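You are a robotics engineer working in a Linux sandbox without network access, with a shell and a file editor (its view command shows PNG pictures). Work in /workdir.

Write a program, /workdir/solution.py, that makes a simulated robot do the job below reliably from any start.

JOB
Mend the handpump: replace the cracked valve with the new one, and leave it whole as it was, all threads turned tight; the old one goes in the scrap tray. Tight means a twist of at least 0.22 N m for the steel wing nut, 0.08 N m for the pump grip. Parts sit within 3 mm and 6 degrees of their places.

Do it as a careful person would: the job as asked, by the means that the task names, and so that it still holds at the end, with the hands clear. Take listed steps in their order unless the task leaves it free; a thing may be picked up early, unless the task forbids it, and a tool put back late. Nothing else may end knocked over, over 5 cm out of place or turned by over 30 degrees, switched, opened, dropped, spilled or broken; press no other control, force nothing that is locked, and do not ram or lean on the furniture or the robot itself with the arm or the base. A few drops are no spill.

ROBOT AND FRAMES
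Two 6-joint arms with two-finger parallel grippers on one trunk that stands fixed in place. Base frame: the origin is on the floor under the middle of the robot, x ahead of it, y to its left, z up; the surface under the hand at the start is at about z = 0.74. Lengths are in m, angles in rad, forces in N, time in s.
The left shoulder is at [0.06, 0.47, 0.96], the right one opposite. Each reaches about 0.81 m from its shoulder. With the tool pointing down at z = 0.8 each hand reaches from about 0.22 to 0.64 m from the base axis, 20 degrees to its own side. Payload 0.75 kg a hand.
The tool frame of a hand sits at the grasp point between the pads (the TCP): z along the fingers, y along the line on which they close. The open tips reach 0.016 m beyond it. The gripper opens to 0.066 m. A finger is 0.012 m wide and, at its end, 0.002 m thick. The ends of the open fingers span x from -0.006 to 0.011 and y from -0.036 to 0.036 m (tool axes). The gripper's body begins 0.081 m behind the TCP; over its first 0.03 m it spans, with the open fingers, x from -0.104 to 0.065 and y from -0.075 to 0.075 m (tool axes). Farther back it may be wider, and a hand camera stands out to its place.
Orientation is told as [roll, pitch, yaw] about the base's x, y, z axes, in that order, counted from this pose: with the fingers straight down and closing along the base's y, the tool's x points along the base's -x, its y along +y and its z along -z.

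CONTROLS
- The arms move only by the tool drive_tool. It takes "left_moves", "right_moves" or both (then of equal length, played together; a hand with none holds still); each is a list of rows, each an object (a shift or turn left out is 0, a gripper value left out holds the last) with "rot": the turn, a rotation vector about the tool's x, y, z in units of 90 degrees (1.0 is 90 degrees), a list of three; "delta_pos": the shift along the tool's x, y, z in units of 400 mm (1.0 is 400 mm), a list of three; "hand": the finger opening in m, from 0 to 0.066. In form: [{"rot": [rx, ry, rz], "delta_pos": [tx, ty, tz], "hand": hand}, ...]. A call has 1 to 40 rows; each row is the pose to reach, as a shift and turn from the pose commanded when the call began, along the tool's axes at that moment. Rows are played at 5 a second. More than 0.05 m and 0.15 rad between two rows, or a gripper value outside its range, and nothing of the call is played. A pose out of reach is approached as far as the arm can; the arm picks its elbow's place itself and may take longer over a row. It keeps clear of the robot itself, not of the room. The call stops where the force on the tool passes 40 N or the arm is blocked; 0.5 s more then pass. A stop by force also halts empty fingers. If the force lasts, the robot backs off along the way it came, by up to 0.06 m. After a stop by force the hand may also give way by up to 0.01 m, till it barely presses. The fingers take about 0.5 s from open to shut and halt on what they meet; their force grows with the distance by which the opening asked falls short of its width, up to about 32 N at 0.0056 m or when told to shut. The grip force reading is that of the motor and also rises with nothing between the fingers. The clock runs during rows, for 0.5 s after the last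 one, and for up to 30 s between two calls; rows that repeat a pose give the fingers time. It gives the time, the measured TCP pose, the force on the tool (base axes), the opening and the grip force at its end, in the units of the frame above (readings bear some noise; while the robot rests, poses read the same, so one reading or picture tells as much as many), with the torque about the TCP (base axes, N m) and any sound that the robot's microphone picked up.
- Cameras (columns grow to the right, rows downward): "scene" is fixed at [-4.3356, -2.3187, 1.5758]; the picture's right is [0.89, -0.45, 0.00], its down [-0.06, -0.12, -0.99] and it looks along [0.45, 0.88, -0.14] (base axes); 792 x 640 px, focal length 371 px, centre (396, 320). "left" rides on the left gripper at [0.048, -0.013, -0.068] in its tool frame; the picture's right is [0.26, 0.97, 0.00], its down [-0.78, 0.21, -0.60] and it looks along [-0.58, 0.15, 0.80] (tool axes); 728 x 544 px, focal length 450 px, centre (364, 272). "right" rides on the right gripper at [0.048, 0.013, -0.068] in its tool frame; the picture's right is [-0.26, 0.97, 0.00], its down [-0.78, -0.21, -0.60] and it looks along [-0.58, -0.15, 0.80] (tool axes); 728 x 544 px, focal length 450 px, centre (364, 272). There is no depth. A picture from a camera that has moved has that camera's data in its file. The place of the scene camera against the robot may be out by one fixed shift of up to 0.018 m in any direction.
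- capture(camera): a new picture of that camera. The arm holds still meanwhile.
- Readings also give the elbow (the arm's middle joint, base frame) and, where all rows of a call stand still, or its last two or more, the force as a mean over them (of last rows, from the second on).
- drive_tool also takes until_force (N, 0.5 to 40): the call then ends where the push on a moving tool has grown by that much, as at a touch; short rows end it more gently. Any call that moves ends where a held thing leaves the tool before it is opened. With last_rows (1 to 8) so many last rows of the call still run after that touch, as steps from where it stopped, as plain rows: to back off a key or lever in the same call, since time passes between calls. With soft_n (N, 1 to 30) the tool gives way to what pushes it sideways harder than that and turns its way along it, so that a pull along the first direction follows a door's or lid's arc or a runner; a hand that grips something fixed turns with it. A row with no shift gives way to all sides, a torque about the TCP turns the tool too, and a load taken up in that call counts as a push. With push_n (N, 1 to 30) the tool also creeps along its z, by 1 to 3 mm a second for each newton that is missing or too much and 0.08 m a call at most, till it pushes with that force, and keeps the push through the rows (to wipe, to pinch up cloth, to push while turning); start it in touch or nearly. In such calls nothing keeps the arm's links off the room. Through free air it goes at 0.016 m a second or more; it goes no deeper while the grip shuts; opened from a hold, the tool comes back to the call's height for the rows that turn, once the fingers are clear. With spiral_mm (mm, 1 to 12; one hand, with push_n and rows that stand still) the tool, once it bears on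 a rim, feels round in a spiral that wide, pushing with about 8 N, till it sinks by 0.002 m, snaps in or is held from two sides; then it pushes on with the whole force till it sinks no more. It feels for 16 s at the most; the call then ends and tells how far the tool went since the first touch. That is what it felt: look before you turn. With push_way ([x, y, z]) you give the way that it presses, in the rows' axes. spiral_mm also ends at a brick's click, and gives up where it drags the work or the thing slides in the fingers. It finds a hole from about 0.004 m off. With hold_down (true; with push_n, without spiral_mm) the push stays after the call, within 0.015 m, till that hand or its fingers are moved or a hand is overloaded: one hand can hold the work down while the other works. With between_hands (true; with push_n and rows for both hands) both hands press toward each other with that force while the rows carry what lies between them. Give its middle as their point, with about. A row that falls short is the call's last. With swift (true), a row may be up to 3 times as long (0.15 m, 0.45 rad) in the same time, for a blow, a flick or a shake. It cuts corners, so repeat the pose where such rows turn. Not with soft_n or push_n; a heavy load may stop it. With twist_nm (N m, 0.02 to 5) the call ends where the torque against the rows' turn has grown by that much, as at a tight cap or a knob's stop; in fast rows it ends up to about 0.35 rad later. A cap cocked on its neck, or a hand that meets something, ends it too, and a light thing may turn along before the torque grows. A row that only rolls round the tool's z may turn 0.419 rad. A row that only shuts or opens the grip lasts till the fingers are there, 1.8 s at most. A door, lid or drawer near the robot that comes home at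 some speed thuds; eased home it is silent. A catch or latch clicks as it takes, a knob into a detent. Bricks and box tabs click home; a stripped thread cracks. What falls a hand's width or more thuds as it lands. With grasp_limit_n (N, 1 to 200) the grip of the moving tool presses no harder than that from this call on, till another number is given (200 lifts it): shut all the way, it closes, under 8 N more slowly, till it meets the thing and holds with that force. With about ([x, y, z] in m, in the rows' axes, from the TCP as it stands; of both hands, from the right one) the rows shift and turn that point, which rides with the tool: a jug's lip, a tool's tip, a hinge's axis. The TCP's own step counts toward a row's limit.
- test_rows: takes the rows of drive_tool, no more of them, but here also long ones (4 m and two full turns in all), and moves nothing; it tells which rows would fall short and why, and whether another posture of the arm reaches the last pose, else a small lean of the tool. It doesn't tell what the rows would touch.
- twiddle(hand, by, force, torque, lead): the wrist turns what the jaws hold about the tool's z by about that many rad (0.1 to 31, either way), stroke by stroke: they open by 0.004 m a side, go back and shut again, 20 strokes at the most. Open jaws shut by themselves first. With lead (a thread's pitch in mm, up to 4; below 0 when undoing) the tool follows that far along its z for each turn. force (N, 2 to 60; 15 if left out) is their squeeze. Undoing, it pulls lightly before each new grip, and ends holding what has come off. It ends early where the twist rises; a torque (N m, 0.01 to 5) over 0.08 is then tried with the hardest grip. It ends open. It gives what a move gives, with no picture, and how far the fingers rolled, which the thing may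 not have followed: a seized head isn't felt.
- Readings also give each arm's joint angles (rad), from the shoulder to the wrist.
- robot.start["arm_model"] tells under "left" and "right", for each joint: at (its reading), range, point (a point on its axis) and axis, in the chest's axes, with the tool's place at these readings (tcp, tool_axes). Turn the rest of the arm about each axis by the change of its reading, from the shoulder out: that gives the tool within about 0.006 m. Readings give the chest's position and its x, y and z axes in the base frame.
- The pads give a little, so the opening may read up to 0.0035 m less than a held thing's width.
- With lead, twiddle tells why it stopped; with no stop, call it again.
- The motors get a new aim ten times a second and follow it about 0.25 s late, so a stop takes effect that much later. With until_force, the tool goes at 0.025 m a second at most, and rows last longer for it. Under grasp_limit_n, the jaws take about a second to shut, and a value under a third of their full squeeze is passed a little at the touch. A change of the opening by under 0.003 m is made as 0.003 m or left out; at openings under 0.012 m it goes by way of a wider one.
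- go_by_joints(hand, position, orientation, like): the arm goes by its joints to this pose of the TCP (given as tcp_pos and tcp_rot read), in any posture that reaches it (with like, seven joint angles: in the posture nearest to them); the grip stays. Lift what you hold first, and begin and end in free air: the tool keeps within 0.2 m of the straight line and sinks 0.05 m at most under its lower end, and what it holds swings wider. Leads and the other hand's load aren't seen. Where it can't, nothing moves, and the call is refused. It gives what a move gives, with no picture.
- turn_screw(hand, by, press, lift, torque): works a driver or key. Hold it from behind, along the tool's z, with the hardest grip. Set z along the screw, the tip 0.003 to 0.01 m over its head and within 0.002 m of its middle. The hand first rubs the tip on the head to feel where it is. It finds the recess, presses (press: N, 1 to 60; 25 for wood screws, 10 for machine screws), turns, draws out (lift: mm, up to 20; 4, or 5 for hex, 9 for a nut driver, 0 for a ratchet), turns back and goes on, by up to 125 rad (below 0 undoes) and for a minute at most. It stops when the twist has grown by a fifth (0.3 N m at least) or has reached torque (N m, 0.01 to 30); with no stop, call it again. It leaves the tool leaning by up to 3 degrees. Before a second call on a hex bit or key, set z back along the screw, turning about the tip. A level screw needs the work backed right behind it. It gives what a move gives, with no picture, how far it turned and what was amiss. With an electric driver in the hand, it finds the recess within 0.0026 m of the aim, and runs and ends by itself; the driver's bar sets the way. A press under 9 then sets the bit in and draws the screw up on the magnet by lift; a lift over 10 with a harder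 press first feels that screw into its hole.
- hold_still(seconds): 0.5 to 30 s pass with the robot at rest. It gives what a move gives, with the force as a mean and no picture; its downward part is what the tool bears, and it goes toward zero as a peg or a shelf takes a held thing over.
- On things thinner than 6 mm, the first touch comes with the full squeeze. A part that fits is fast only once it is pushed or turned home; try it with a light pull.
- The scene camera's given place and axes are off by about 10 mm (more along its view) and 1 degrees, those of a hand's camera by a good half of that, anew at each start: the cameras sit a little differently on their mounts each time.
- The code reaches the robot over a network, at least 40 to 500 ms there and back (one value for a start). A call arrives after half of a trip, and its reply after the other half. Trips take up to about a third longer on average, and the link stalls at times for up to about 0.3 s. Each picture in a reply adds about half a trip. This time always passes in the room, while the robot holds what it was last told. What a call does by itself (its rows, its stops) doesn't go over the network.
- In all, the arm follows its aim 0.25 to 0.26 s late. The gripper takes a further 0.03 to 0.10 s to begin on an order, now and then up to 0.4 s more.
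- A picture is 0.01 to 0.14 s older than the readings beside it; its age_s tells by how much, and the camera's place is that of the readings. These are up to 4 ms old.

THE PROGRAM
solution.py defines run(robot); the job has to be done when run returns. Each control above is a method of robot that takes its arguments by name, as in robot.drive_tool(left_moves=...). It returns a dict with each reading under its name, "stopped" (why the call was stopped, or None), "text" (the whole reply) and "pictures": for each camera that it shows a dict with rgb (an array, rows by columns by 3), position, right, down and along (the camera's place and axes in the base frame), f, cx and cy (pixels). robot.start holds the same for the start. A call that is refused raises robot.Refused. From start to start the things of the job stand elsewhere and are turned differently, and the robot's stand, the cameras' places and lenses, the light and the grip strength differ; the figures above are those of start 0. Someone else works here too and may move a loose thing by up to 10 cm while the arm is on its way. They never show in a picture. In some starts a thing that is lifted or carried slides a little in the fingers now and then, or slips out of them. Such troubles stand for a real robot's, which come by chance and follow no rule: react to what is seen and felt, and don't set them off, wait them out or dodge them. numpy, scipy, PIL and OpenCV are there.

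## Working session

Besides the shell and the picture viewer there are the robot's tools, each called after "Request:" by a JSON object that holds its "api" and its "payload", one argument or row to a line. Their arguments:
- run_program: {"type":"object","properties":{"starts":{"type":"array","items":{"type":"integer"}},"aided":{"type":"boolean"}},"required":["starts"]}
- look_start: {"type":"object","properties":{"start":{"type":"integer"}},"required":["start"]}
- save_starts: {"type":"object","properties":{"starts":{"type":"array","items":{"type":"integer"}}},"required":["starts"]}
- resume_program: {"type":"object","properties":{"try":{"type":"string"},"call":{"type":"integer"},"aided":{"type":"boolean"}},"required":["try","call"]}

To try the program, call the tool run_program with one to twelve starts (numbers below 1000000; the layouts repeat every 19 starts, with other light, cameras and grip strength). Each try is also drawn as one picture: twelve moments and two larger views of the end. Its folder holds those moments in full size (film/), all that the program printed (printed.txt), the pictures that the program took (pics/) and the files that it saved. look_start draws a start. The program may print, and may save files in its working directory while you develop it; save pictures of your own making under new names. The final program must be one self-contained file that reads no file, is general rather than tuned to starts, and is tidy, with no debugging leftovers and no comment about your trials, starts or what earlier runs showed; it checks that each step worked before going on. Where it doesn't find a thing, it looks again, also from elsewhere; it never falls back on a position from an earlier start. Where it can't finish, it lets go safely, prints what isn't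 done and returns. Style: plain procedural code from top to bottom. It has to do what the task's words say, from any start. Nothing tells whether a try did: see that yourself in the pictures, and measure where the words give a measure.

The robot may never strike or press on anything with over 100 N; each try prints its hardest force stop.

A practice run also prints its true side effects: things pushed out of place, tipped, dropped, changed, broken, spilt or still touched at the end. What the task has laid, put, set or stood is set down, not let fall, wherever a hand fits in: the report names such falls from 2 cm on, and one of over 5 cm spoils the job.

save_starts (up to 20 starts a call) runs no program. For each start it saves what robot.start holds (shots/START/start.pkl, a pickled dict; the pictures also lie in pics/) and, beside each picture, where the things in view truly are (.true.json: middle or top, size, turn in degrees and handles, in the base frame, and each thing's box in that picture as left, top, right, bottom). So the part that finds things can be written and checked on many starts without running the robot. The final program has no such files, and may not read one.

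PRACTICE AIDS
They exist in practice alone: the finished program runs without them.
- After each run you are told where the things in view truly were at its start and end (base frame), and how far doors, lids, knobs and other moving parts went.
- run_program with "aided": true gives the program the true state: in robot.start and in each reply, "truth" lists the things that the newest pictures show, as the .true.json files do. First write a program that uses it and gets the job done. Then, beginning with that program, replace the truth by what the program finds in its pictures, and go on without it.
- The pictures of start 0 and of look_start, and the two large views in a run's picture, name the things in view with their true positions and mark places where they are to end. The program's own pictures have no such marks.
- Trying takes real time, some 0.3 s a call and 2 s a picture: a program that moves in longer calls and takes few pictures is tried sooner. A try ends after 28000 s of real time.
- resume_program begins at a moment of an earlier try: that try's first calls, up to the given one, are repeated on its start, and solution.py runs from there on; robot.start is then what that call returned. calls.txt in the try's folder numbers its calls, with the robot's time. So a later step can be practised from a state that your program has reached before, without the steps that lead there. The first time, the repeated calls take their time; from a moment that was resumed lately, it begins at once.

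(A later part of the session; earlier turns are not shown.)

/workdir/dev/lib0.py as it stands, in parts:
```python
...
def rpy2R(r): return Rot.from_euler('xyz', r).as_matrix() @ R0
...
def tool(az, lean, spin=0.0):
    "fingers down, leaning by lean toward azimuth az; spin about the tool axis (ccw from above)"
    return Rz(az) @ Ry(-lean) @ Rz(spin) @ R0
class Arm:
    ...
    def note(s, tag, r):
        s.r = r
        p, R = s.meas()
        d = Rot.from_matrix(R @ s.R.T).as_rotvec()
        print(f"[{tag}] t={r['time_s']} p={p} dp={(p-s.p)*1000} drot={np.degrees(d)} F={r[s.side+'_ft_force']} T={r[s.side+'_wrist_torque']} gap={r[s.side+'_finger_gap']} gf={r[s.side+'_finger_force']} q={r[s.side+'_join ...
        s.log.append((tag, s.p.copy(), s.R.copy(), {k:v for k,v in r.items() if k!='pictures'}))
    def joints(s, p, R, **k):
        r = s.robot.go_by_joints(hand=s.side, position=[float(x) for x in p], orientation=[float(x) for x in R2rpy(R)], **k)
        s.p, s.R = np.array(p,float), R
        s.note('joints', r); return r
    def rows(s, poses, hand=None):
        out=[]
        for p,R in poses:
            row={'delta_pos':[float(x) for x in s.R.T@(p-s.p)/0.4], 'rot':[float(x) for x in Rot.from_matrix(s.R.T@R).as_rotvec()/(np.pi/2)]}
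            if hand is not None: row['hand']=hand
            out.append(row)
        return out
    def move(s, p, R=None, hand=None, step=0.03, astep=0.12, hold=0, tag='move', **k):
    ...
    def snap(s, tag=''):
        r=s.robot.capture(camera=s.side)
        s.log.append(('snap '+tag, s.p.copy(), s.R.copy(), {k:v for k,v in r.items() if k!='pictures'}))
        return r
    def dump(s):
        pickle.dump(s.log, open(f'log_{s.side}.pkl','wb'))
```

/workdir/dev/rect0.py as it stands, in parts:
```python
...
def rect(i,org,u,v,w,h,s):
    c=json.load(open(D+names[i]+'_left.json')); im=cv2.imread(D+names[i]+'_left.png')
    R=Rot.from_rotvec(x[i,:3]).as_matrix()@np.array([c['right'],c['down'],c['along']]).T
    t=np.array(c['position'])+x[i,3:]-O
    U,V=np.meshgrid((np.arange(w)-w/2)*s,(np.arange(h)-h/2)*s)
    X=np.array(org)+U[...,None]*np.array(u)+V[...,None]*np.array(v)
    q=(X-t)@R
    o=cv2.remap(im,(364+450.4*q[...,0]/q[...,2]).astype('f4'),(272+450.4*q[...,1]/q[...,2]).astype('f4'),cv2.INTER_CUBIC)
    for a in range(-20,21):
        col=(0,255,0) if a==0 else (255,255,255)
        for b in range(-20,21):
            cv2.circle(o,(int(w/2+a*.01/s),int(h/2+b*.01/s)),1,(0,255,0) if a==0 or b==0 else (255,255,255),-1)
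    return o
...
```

View /workdir/v/t.png

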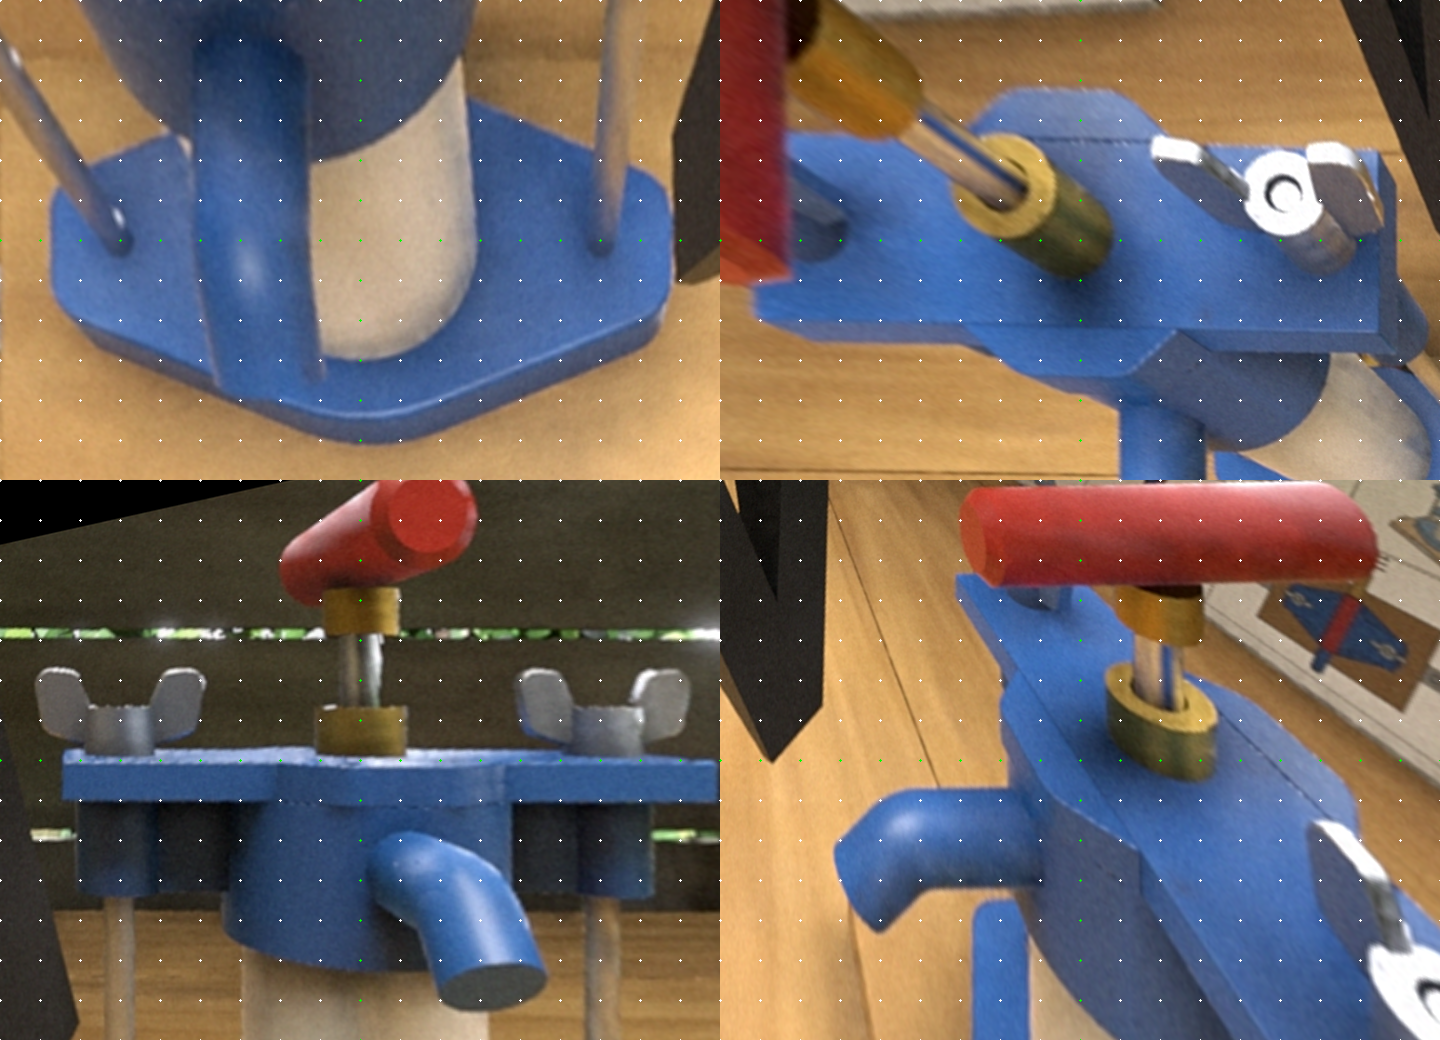

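```bash
cd /workdir/dev; cat > p10_math.py <<'EOF'
# ---------------------------------------------------------------- poses

UP = np.array([0.0, 0.0, 1.0])
FINGERS_DOWN = np.diag([-1.0, 1.0, -1.0])


def turn(vector):
    return cv2.Rodrigues(np.array(vector, float))[0]


def turn_vector(matrix):
    return Rotation.from_matrix(matrix).as_rotvec()


def pose(place=(0, 0, 0), axes=None):
    out = np.eye(4)
    out[:3, 3] = place
    if axes is not None:
        out[:3, :3] = axes
    return out


def inverse(frame):
    return pose(-frame[:3, :3].T @ frame[:3, 3], frame[:3, :3].T)


def apply(frame, points):
    return np.asarray(points, float) @ frame[:3, :3].T + frame[:3, 3]


def about(pivot, vector, shift=(0, 0, 0)):
    """The motion that turns round a pivot and then shifts."""
    axes = turn(vector)
    pivot = np.asarray(pivot, float)
    return pose(pivot - axes @ pivot + shift, axes)


def unit(vector):
    vector = np.asarray(vector, float)
    return vector / np.maximum(np.linalg.norm(vector, axis=-1, keepdims=True), 1e-12)


def wrap(angle, period=2 * np.pi):
    return (angle + period / 2) % period - period / 2


def heading(vector):
    return np.arctan2(vector[1], vector[0])


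def tilt_of(frame):
    return np.arccos(np.clip(frame[2, 2], -1, 1))


EOF
cat > p20_solids.py <<'EOF'
# ---------------------------------------------------------------- shapes and how they look

TINTS = {  # (blue minus red, green excess), both as shares of the brightness
    "blue": (0.30, 0.0), "wood": (-0.27, 0.02), "board": (-0.27, 0.02), "steel": (0.0, 0.0),
    "white": (-0.08, 0.0), "brass": (-0.36, 0.08), "red": (-0.45, -0.17),
    "leather": (-0.34, -0.03), "black": (-0.03, 0.0), "room": (-0.10, 0.02),
}
STUFFS = list(TINTS)
TINT_TABLE = np.array(list(TINTS.values()))


def prism(outline, low, high, stuff, frame=None, edges=True):
    """A convex outline (anticlockwise), drawn out along z."""
    a = np.array(outline, float)
    b = np.roll(a, -1, axis=0)
    out = unit(np.c_[b[:, 1] - a[:, 1], a[:, 0] - b[:, 0], np.zeros(len(a))])
    normals = np.vstack([out, UP, -UP])
    offsets = np.r_[(out[:, :2] * a).sum(1), high, -low]
    lift = lambda points, z: np.c_[points, np.full(len(points), z)]
    starts = np.vstack([lift(a, low), lift(a, high), lift(a, low)])
    ends = np.vstack([lift(b, low), lift(b, high), lift(a, high)])
    return dict(normals=normals, offsets=offsets, starts=starts, ends=ends, stuff=STUFFS.index(stuff),
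                frame=np.eye(4) if frame is None else frame, edges=edges)


def block(low, high, stuff, frame=None, edges=True):
    outline = [(low[0], low[1]), (high[0], low[1]), (high[0], high[1]), (low[0], high[1])]
    return prism(outline, low[2], high[2], stuff, frame, edges)


def drum(start, end, radius, stuff, bore=0.0, edges=True):
    """A cylinder, or a tube, between two points."""
    start, end = np.array(start, float), np.array(end, float)
    z = unit(end - start)
    x = unit(np.cross([0.0, 1.0, 0.0] if abs(z[1]) < 0.9 else [1.0, 0.0, 0.0], z))
    return dict(radius=radius, bore=bore, length=np.linalg.norm(end - start), stuff=STUFFS.index(stuff),
                frame=pose(start, np.c_[x, np.cross(z, x), z]), edges=edges)


def post(y, low, high, radius, stuff, bore=0.0, edges=True):
    return drum((0, y, low), (0, y, high), radius, stuff, bore, edges)


def rounded(corners, radii):
    """An outline with its corners rounded off."""
    corners = np.array(corners, float)
    out = []
    for i, (corner, radius) in enumerate(zip(corners, np.broadcast_to(radii, len(corners)))):
        back, on = unit(corners[i - 1] - corner), unit(corners[(i + 1) % len(corners)] - corner)
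        half = np.arccos(back @ on) / 2
        centre = corner + unit(back + on) * radius / np.sin(half)
        first = heading(corner + back * radius / np.tan(half) - centre)
        for angle in first + np.linspace(0, np.pi - 2 * half, 4):
            out.append(centre + radius * np.array([np.cos(angle), np.sin(angle)]))
    return out


def moved(solids, frame, edges=True):
    """The same solids in another place; without edges they only hide what lies behind them."""
    return [dict(solid, frame=frame @ solid["frame"], edges=solid["edges"] and edges) for solid in solids]


def span_in_circle(origin, rays, radius):
    a = np.maximum(rays[:, 0] ** 2 + rays[:, 1] ** 2, 1e-12)
    b = rays[:, :2] @ origin[:2]
    root = b * b - a * (origin[:2] @ origin[:2] - radius ** 2)
    half = np.sqrt(np.maximum(root, 0))
    return np.where(root > 0, (-b - half) / a, np.inf), np.where(root > 0, (-b + half) / a, -np.inf)


def cast(solids, eye, rays):
    """For each ray from the eye: how far it goes, and which solid stops it (-1 for none)."""
    depth, index = np.full(len(rays), np.inf), np.full(len(rays), -1)
    for i, solid in enumerate(solids):
        origin = apply(inverse(solid["frame"]), eye)
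        local = rays @ solid["frame"][:3, :3]
        if "radius" in solid:
            along = np.where(np.abs(local[:, 2]) < 1e-9, 1e-9, local[:, 2])
            one, two = -origin[2] / along, (solid["length"] - origin[2]) / along
            enter, leave = span_in_circle(origin, local, solid["radius"])
            enter, leave = np.maximum(enter, np.minimum(one, two)), np.minimum(leave, np.maximum(one, two))
            if solid["bore"]:
                hole_in, hole_out = span_in_circle(origin, local, solid["bore"])
                enter = np.where((hole_in <= enter) & (enter < hole_out), hole_out, enter)
        else:
            rate = local @ solid["normals"].T
            reach = (solid["offsets"] - solid["normals"] @ origin) / np.where(np.abs(rate) < 1e-9, 1e-9, rate)
            enter = np.where(rate < 0, reach, -np.inf).max(1)
            leave = np.where(rate < 0, np.inf, reach).min(1)
        hit = (enter < leave) & (enter > 0) & (enter < depth)
        depth[hit], index[hit] = enter[hit], i
    return depth, index


def outline_points(solid, eye, pitch):
    """Points along a solid's edges and contours as seen from the eye, with their directions."""
    origin = apply(inverse(solid["frame"]), eye)
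    points, tangents = [], []
    if "radius" in solid:
        starts, ends = [], []
        for radius in (solid["radius"], solid["bore"]):
            if radius:
                angle = np.linspace(0, 2 * np.pi, max(12, int(2 * np.pi * radius / pitch)), endpoint=False)
                ring = np.c_[np.cos(angle), np.sin(angle), 0 * angle]
                for z in (0.0, solid["length"]):
                    points.append(radius * ring + z * UP)
                    tangents.append(np.cross(UP, ring))
        away = np.hypot(origin[0], origin[1])
        if away > solid["radius"]:
            for angle in heading(origin) + np.array([-1, 1]) * np.arccos(solid["radius"] / away):
                starts.append(solid["radius"] * np.array([np.cos(angle), np.sin(angle), 0]))
                ends.append(starts[-1] + solid["length"] * UP)
    else:
        starts, ends = solid["starts"], solid["ends"]
    for start, end in zip(starts, ends):
        count = max(1, int(np.linalg.norm(end - start) / pitch))
        points.append(start + (np.arange(count)[:, None] + 0.5) / count * (end - start))
        tangents.append(np.tile(unit(end - start), (count, 1)))
    return apply(solid["frame"], np.vstack(points)), np.vstack(tangents) @ solid["frame"][:3, :3].T


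EOF
cat > p30_fit.py <<'EOF'
# ---------------------------------------------------------------- fitting shapes to a picture

def prepare(picture):
    """A picture with the layers that the edge search works on."""
    rgb = np.asarray(picture["rgb"], np.float32)
    soft = cv2.GaussianBlur(rgb, (0, 0), 1.0)
    total = soft.sum(2) + 24
    tint = np.dstack([(soft[..., 2] - soft[..., 0]) / total,
                      (soft[..., 1] - (soft[..., 0] + soft[..., 2]) / 2) / total, np.log(total)])
    return dict(rgb=cv2.GaussianBlur(rgb, (0, 0), 0.6), tint=tint, f=float(picture["f"]),
                centre=np.array([picture["cx"], picture["cy"]], float) - 0.5,
                size=np.array(rgb.shape[1::-1]))


def project(view, camera, points):
    local = apply(inverse(camera), points)
    return view["centre"] + view["f"] * local[..., :2] / np.maximum(local[..., 2:], 1e-4)


def rays_through(view, camera, pixels):
    pixels = np.asarray(pixels, float).reshape(-1, 2)
    return unit(np.c_[(pixels - view["centre"]) / view["f"], np.ones(len(pixels))]) @ camera[:3, :3].T


def stuff_along(solids, eye, rays):
    """The stuff that each ray meets first, with its distance."""
    depth, index = cast(solids, eye, rays)
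    return np.array([solid["stuff"] for solid in solids] + [STUFFS.index("room")])[index], depth


def visible_edges(view, solids, camera, spacing):
    """Edge points in view that part two different stuffs."""
    eye = camera[:3, 3]
    found = [outline_points(solid, eye, spacing * max(np.linalg.norm(solid["frame"][:3, 3] - eye), 0.05) / view["f"])
             for solid in solids if solid["edges"]]
    points, tangents = np.vstack([f[0] for f in found]), np.vstack([f[1] for f in found])
    pixels = project(view, camera, points)
    along = project(view, camera, points + 1e-4 * tangents) - pixels
    keep = ((pixels > 4) & (pixels < view["size"] - 5)).all(1) & ((points - eye) @ camera[:3, 2] > 0.02)
    points, pixels, along = points[keep], pixels[keep], unit(along[keep])
    distance = np.linalg.norm(points - eye, axis=1)
    keep = cast(solids, eye, unit(points - eye))[0] > distance - 0.0008
    points, pixels, normals = points[keep], pixels[keep], along[keep][:, ::-1] * [1, -1]
    beside = np.vstack([pixels + step * normals for step in (-2.5, -0.6, 0.6, 2.5)])
    stuffs = stuff_along(solids, eye, rays_through(view, camera, beside))[0].reshape(4, -1)
    keep = (stuffs[0] == stuffs[1]) & (stuffs[2] == stuffs[3]) & (stuffs[1] != stuffs[2])
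    return points[keep], pixels[keep], normals[keep], stuffs[1, keep], stuffs[2, keep]


def profiles(layer, pixels, normals, steps):
    """A layer's values across each edge point, averaged a little along the edge."""
    total = 0
    for aside in (-1.5, 0.0, 1.5):
        spots = (pixels + aside * normals[:, ::-1] * [1, -1])[:, None] + steps[None, :, None] * normals[:, None]
        total = total + cv2.remap(layer, spots.astype(np.float32), None, cv2.INTER_LINEAR,
                                  borderMode=cv2.BORDER_REPLICATE)
    return total / 3


def search_edges(view, pixels, normals, before, after, reach):
    """How far along its normal each edge lies in the picture, and how clear it is (0 to 1)."""
    steps = np.arange(-reach - 2, reach + 2.1, 1.0)
    tint = profiles(view["tint"], pixels, normals, steps)
    change = tint[:, 4:] - tint[:, :-4]
    wanted = TINT_TABLE[after] - TINT_TABLE[before]
    size = np.linalg.norm(wanted, axis=1, keepdims=True)
    by_tint = (change[..., :2] * unit(wanted)[:, None]).sum(2) / np.maximum(0.6 * size, 0.05)
    by_light = np.abs(change[..., 2]) / 0.35
    score = np.where(size > 0.14, by_tint, 0.6 * by_light + 0.5 * np.clip(by_tint, -1, 1) * (size > 0.04))
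    peak = np.ones(score.shape, bool)
    peak[:, 1:-1] = (score[:, 1:-1] >= score[:, :-2]) & (score[:, 1:-1] >= score[:, 2:])
    rank = np.minimum(score, 1.0) * peak * (1 - 0.5 * np.abs(steps[2:-2]) / (reach + 1))
    best = rank.argmax(1)
    offset, clear = steps[2:-2][best], np.clip(score[np.arange(len(best)), best], 0, 1)
    fine = np.arange(-3.0, 3.1, 0.5)
    colour = profiles(view["rgb"], pixels + offset[:, None] * normals, normals, fine)
    slope = ((colour[:, 2:] - colour[:, :-2]) ** 2).sum(2) ** 2 + 1e-6
    offset = offset + (slope * fine[1:-1]).sum(1) / slope.sum(1)
    return offset, np.where(clear > 0.25, clear, 0.0)


def fit(view, solids, camera, pivot, spread, reaches=(10, 5, 3), behind=(), spacing=5.0):
    """Move the solids till their edges lie on the picture's.

    The solids and the camera are given in one frame. The solids may turn round the pivot and
    shift, by about `spread` (three turns, three shifts); those in `behind` stay where they are.
    Returns the motion, the share of edge points that match, their number and the covariance.
    """
    pivot = np.asarray(pivot, float)
    prior = 1 / np.asarray(spread, float) ** 2
    state, share, count, information = np.zeros(6), 0.0, 0, np.diag(prior)
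    fixed = moved(behind, np.eye(4), edges=False)
    for reach in reaches:
        motion = about(pivot, state[:3], state[3:])
        points, pixels, normals, before, after = visible_edges(
            view, moved(solids, motion) + fixed, camera, spacing * (1.6 if reach > 6 else 1.0))
        if len(points) < 8:
            return motion, 0.0, 0, np.diag(1 / prior)
        offset, clear = search_edges(view, pixels, normals, before, after, reach)
        goal = (pixels * normals).sum(1) + offset
        points = apply(inverse(motion), points)
        for width in np.maximum(reach * np.array([1.0, 0.7, 0.5, 0.35, 0.25, 0.2]), 0.7):
            now = apply(about(pivot, state[:3], state[3:]), points)
            local = apply(inverse(camera), now)
            miss = goal - (project(view, camera, now) * normals).sum(1)
            rate = view["f"] / local[:, 2:] * np.c_[normals, -(normals * local[:, :2]).sum(1) / local[:, 2]]
            rate = rate @ camera[:3, :3].T
            jacobian = np.c_[np.cross(now - pivot - state[3:], rate), rate]
            weight = clear / (1 + (miss / width) ** 2) ** 2 / max(width, 1.5) ** 2
            information = (jacobian.T * weight) @ jacobian + np.diag(prior)
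            state = state + np.linalg.solve(information, jacobian.T @ (weight * miss) - prior * state)
        good = (clear > 0) & (np.abs(miss) < 1.5)
        share, count = good.mean(), int(good.sum())
    return about(pivot, state[:3], state[3:]), share, count, np.linalg.inv(information)


EOF
cat > p00_head.py <<'EOF'
import cv2
import numpy as np
from scipy.optimize import least_squares
from scipy.spatial.transform import Rotation

EOF
cat > vis.py <<'EOF'
import json,os
here=os.path.dirname(os.path.abspath(__file__))
for f in ['p00_head.py','p10_math.py','p20_solids.py','p30_fit.py']:
    exec(compile(open(os.path.join(here,f)).read(),f,'exec'))
np.set_printoptions(precision=4, suppress=True, linewidth=170)
def loadpic(path):
    c=json.load(open(path.replace('.png','.json'))); c['rgb']=cv2.imread(path)[...,::-1].copy()
    v=prepare(c); v['raw']=c['rgb']
    A=np.array([c['right'],c['down'],c['along']]).T
    u,_,w=np.linalg.svd(A)
    return v,pose(c['position'],u@w)
def overlay(view,solids,camera,scale=1,reach=3,crop=None,im=None):
    pts,px,n,a,b=visible_edges(view,solids,camera,4)
    off,clear=search_edges(view,px,n,a,b,reach)
    if im is None: im=cv2.resize(view['raw'][...,::-1],None,fx=scale,fy=scale,interpolation=cv2.INTER_CUBIC)
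    for p,o,c in zip(px,off,clear):
        col=(0,255,0) if c>0 and abs(o)<1 else (0,255,255) if c>0 else (255,0,255)
        cv2.circle(im,tuple(int(x) for x in np.round(((p+.5)*scale-.5)*16)),14,col,-1,cv2.LINE_AA,4)
    return im
def sheet(ims,cols,path='/workdir/v/t.png',rot=True,scale=1):
    ims=[cv2.rotate(i,cv2.ROTATE_180) if rot else i for i in ims]
    if scale!=1: ims=[cv2.resize(i,None,fx=scale,fy=scale,interpolation=cv2.INTER_AREA if scale<1 else cv2.INTER_CUBIC) for i in ims]
    while len(ims)%cols: ims.append(ims[0]*0)
    cv2.imwrite(path,np.vstack([np.hstack(ims[i:i+cols]) for i in range(0,len(ims),cols)]))
EOF
cat > model0.py <<'EOF'
from vis import *
D0=dict(board_x=.06,board_y=.1,board_z=.014,base_z=.035,base_x=.046,base_ex=.016,base_y=.078,base_r=.008,base_r2=.02,base_lo=.014,
 rod_r=.004,barrel_r=.029,head_r=.034,head_lo=.118,cover_lo=.153,cover_hi=.162,cover_x=.022,cover_y=.074,wing_x=.034,wing_y0=.026,wing_y1=.013,
 lug_r=.0105,lug_lo=.128,gland_r=.011,gland_hi=.174,prod_r=.005,fer_r=.009,fer_lo=.192,grip_r=.011,grip_z=.214,spout_r=.009,spout_z=.138,spout_x=.07,web=.005,
 tab_y=.122,tab_x=.011,tab_z=.003,hub_r=.009,hub_hi=.174)
def model(d,nuts=True):
    g=type('o',(),d)
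    base=[block((-g.board_x,-g.board_y,0),(g.board_x,g.board_y,g.board_z),'board'),
      prism(rounded([(g.base_x,0),(g.base_ex,g.base_y),(-g.base_ex,g.base_y),(-g.base_x,0),(-g.base_ex,-g.base_y),(g.base_ex,-g.base_y)],[g.base_r2,g.base_r,g.base_r]*2),g.board_z,g.base_z,'blue'),
      block((-g.tab_x,-g.tab_y,0),(g.tab_x,g.tab_y,g.tab_z),'steel'),
      drum((0.03,0,.024),(0.11,0,.024),.009,'brass',edges=False),
      block((-.3,-.6,-.01),(.45,.45,0),'wood',edges=False)]
    for y in (-.06,.06):
        base+=[post(y,g.base_z,.174,g.rod_r,'steel'),post(y,g.lug_lo,g.cover_lo,g.lug_r,'blue')]
        if nuts: base+=[post(y,g.cover_hi,g.hub_hi,g.hub_r,'steel'),block((-.002,y-.021,.166),(.002,y+.021,.183),'steel',edges=False)]
    return base+[post(0,g.base_z,.125,g.barrel_r,'white'),post(0,g.head_lo,g.cover_lo,g.head_r,'blue'),
      block((-g.web,-.06,g.lug_lo),(g.web,.06,g.cover_lo),'blue'),
      block((-g.cover_x,-g.cover_y,g.cover_lo),(g.cover_x,g.cover_y,g.cover_hi),'blue'),
      prism([(g.wing_x,-g.wing_y1),(g.wing_x,g.wing_y1),(g.cover_x,g.wing_y0),(-g.cover_x,g.wing_y0),(-g.wing_x,g.wing_y1),(-g.wing_x,-g.wing_y1),(-g.cover_x,-g.wing_y0),(g.cover_x,-g.wing_y0)],g.cover_lo,g.cover_hi,'blue'),
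      post(0,g.cover_hi,g.gland_hi,g.gland_r,'brass'),post(0,g.cover_hi,.2,g.prod_r,'steel'),post(0,g.fer_lo,.21,g.fer_r,'brass'),
      drum((-.044,0,g.grip_z),(.044,0,g.grip_z),g.grip_r,'red'),
      drum((-g.spout_x,0,g.spout_z),(-.03,0,g.spout_z),g.spout_r,'blue'),
      drum((-g.spout_x,0,g.spout_z),(-.087,0,g.spout_z-.014),g.spout_r,'blue')]
if __name__=='__main__':
    import time
    x=np.load('ba0.npy'); ims=[]
    for i,n in enumerate(['005','008','010','013']):
        v,c=loadpic(f'/workdir/runs/003_start4/pics/{n}_left.png')
        c=pose(c[:3,3]+x[i,3:]-[.49,.3,.74],turn(x[i,:3])@c[:3,:3])
        S=model(D0); t=time.time()
        m,share,count,cov=fit(v,S,c,c[:3,3],[.1]*3+[.02]*3)
        print(share,count,time.time()-t,np.sqrt(np.diag(cov)))
        ims.append(overlay(v,S,inverse(m)@c))
    sheet(ims,2)
EOF
python3 model0.py
```

```text
0.7421555252387448 544 0.19317007064819336 [0.001  0.0019 0.0017 0.0005 0.0003 0.0003]
0.7372764786795049 536 0.2011580467224121 [0.0011 0.0018 0.0019 0.0005 0.0004 0.0003]
0.6818897637795276 433 0.19138240814208984 [0.0019 0.0015 0.0023 0.0004 0.0005 0.0003]
0.686641697877653 550 0.21650934219360352 [0.001  0.0027 0.0026 0.0004 0.0006 0.0007]
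```

View /workdir/v/t.png

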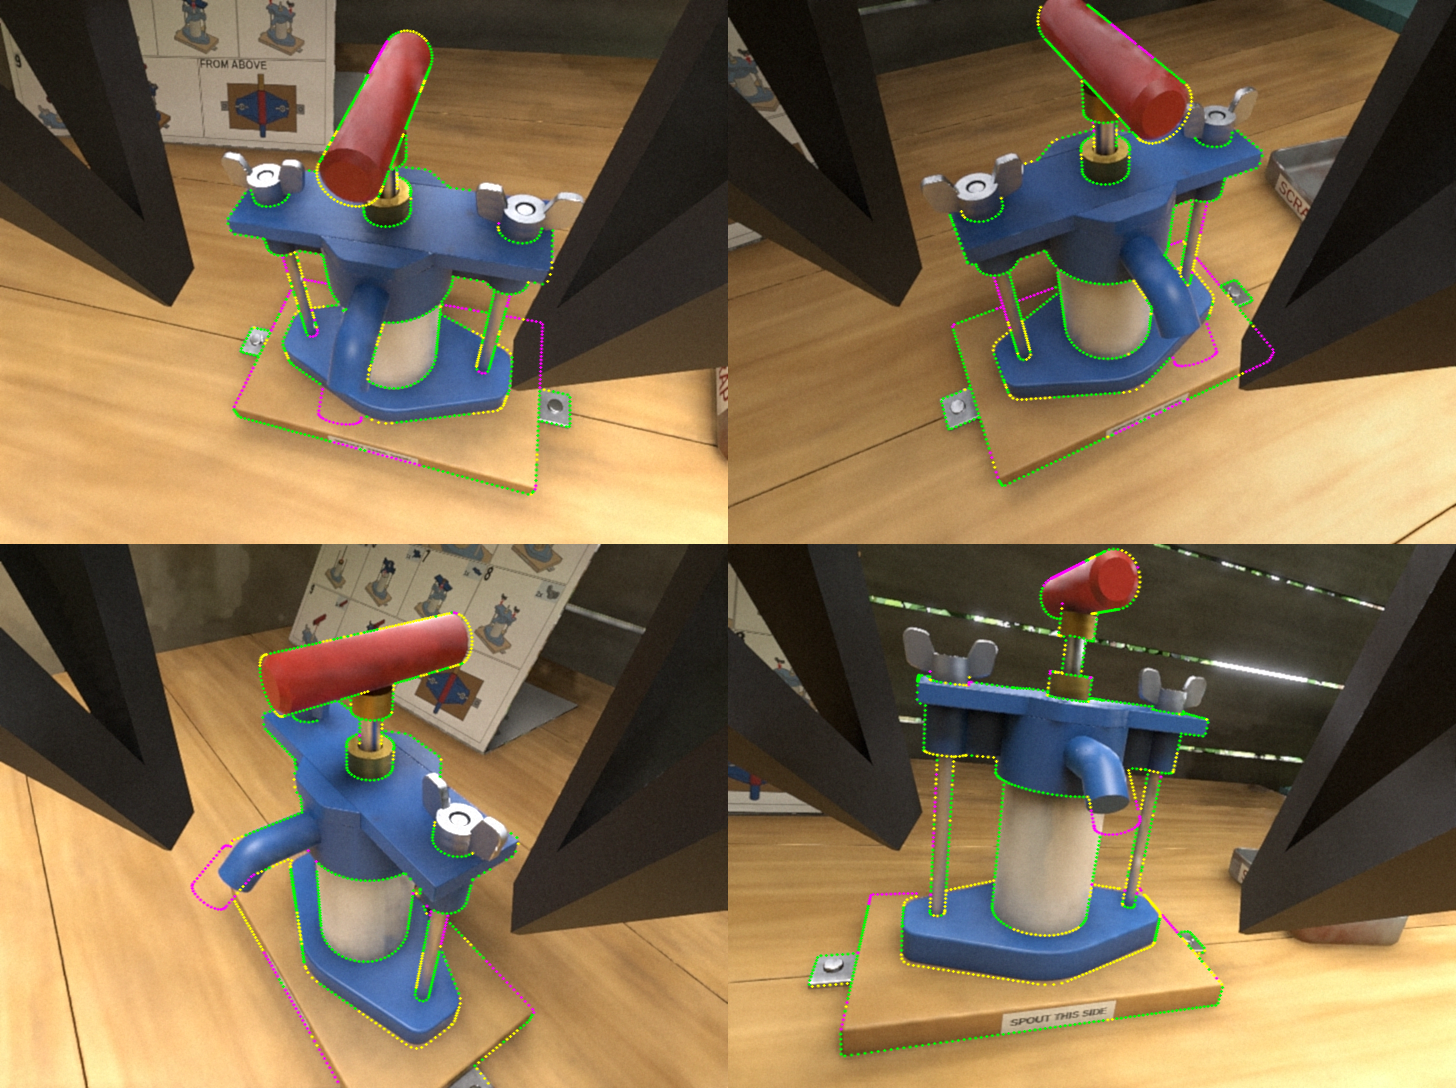

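```bash
cd /workdir/dev; cat > kin0.py <<'EOF'
import numpy as np
from scipy.spatial.transform import Rotation as Rot
def _rv(v): return Rot.from_rotvec(v).as_matrix()
TOOL=np.array([[0,0,1.],[0,1,0],[-1,0,0]])
def sg(side): return np.array([-1,1,1,-1,1,-1.]) if side=='left' else np.ones(6)
def sh(side): return np.array([.06,.47 if side=='left' else -.47,.96])
def FK(q,side='left',full=False):
    q=np.array(q,float)
    if len(q)==7: q=np.delete(q,2)
    q=q*sg(side)
    A0=_rv([0,0,q[0]]); A=A0@_rv([0,q[1],0]); e=sh(side)+A@[.06,0,.3]
    B=A@_rv([0,q[2]-np.pi/2,0]); w=e+B@[.3,0,0]
    B2=B@_rv([q[3],0,0]); B3=B2@_rv([0,q[4],0])
    C=B3@_rv([q[5],0,0]); p=w+C@[.2,0,0]
    if full: return p,C@TOOL,np.array([sh(side),sh(side),e,w,w,w]),np.array([[0,0,1],A[:,1],A[:,1],B[:,0],B2[:,1],C[:,0]])*sg(side)[:,None]
    return p,C@TOOL
def IK(p,R,side='left',flip=False):
    w=np.array(p)-.2*R[:,2]-sh(side); q0=np.arctan2(w[1],w[0]); r=np.hypot(w[0],w[1]); d=np.hypot(r,w[2]); L=np.hypot(.06,.3); o=np.arctan2(.06,.3)
    if d>L+.3: return None
    a=np.arccos((L*L+d*d-.09)/(2*L*d)); b=np.arccos((L*L+.09-d*d)/(2*L*.3))
    q1=np.arctan2(r,w[2])-a-o; q2=np.pi-b+o
    B=_rv([0,0,q0])@_rv([0,q1+q2-np.pi/2,0]); M=B.T@R@TOOL.T
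    q4=np.arccos(np.clip(M[0,0],-1,1)); q3=np.arctan2(M[1,0],-M[2,0]); q5=np.arctan2(M[0,1],M[0,2])
    if flip: q4=-q4; q3=(q3+2*np.pi)%(2*np.pi)-np.pi; q5=(q5+2*np.pi)%(2*np.pi)-np.pi
    return np.array([q0,q1,q2,q3,q4,q5])*sg(side)
EOF
python3 - <<'EOF'
import pickle,numpy as np
exec(open('/workdir/dev/lib0.py').read()); exec(open('/workdir/dev/kin0.py').read())
L=pickle.load(open('/workdir/runs/003_start4/log_left.pkl','rb'))
for tag,p,R,r in L[:9]:
    if tag=='move':
        for s in ('left','right'):
            q=r[s+'_joint angles']; P,A=FK(q,s); A2=rpy2R(r[s+'_tcp_rot'])
            print(s,(P-r[s+'_tcp_pos'])*1000,np.degrees(Rot.from_matrix(A@A2.T).as_rotvec()),IK(r[s+'_tcp_pos'],A2,s)-np.delete(q,2), (np.delete(q,2)-IK(p,R,s))*1000 if s=='left' else '')
EOF
cat > e2.py <<'EOF'
def jmove(L,p,R,hand=None,hold=2,tag='jmove'):
    q0=IK(L.p,L.R,L.side); q1=IK(p,R,L.side)
    n=1
    while True:
        poses=[FK(q0+(q1-q0)*i/n,L.side) for i in range(n+1)]
        if all(np.linalg.norm(a[0]-b[0])<.04 and np.linalg.norm(Rot.from_matrix(a[1].T@b[1]).as_rotvec())<.13 for a,b in zip(poses,poses[1:])) and np.abs(q1-q0).max()/n<.2: break
        n+=1
    poses=poses[1:]+[poses[-1]]*hold
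    while poses:
        part,poses=poses[:40],poses[40:]
        r=L.robot.drive_tool(**{L.side+'_moves':L.rows(part,hand)})
        L.p,L.R=part[-1]; L.note(tag,r)
        assert not r['stopped'] and 'out of reach' not in r['text'], r['text']
    return r
def run(robot):
    L=Arm(robot,'left')
    Y=[t for t in robot.start['truth'] if t['name']=='pump barrel'][0]['centre'][1]
    home=(np.array([0.33,Y+.1,1.06]), tool(-0.5,0.1))
    L.joints([0.3,Y+.25,1.0], tool(-0.0,-0.3))
    for h in (0.066,0.044,0.022,0.0,0.066):
        L.move(L.p,hand=h,hold=4); L.snap('fingers')
    jmove(L,*home)
    rng=np.random.default_rng(int(Y*100))
    C=np.array([0.49,Y,0.85]); k=0
    while k<22:
        az=rng.uniform(-1.2,0.5); lean=rng.uniform(-0.3,1.2); spin=rng.uniform(-2.6,2.6) if k>11 else rng.uniform(-.3,.3); d=rng.uniform(.2,.32)
        R=tool(az,lean,spin); along=R@np.array([-0.58,0.15,0.80])
        p=C+rng.normal(0,.01,3)-along*d-R@np.array([0.048,-0.013,-0.068])
        q=IK(p,R)
        if q is None or q[2]<.45 or q[2]>2.7 or not .35<q[4]<2.1 or abs(q[5])>2.8 or abs(q[3])>2 or p[2]<.87 or p[0]<.25: continue
        q0=IK(L.p,L.R); ok=True
        for s in np.linspace(0,1,20):
            P,A=FK(q0+(q-q0)*s)
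            pts=P+np.array([[0,.04,.02],[0,-.04,.02],[0,.08,-.08],[0,-.08,-.08],[-.11,0,-.08],[.07,0,-.07]])@A.T
            if any((x[0]>.37 and x[2]<1.0) or x[2]<.8 for x in pts): ok=False
        if not ok:
            if rng.random()<.002: jmove(L,*home)
            continue
        jmove(L,p,R); L.snap('pump'); k+=1
    L.dump()
EOF
cat lib0.py kin0.py e2.py > ../solution.py
```

```text
left [ 0.2763 -0.2979 -0.4047] [-0.0418  0.1353 -0.0399] [ 0.0006 -0.0026  0.0017 -0.0019 -0.0008  0.0017] [-0.036   6.7995  4.7588  0.7832  6.9562 -1.6354]
right [ 0.4236 -0.104  -0.0796] [-0.007   0.0235 -0.0203] [ 0.0003 -0.0015  0.001   0.0001  0.0001  0.    ] 
left [ 0.435  -0.2263 -0.4728] [ 0.0523  0.0506 -0.0157] [-0.0001 -0.0027  0.0018  0.0003 -0.0004  0.0001] [ 0.9246 10.3056 13.7489 -2.3818  0.514  -0.56  ]
right [ 0.4236 -0.104  -0.0796] [-0.007   0.0235 -0.0203] [ 0.0003 -0.0015  0.001   0.0001  0.0001  0.    ] 
left [0.4202 0.2062 0.0552] [ 0.1303  0.0151 -0.1052] [-0.0002 -0.0016  0.0022  0.0021 -0.0015  0.001 ] [ 8.655  21.8906  0.8223 -2.0711  6.1188 10.4017]
right [ 0.4236 -0.104  -0.0796] [-0.007   0.0235 -0.0203] [ 0.0003 -0.0015  0.001   0.0001  0.0001  0.    ] 
left [ 0.0026 -0.1901 -0.5688] [ 0.0601  0.0886 -0.0217] [-0.0002 -0.002   0.001  -0.0002 -0.0009  0.0003] [-3.567  11.6087  9.7598  5.0253  4.4315 -8.3822]
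right [ 0.4236 -0.004   0.0204] [-0.007   0.0235 -0.0203] [-0.0001 -0.0016  0.0014  0.0001 -0.0002 -0.0004] 
```

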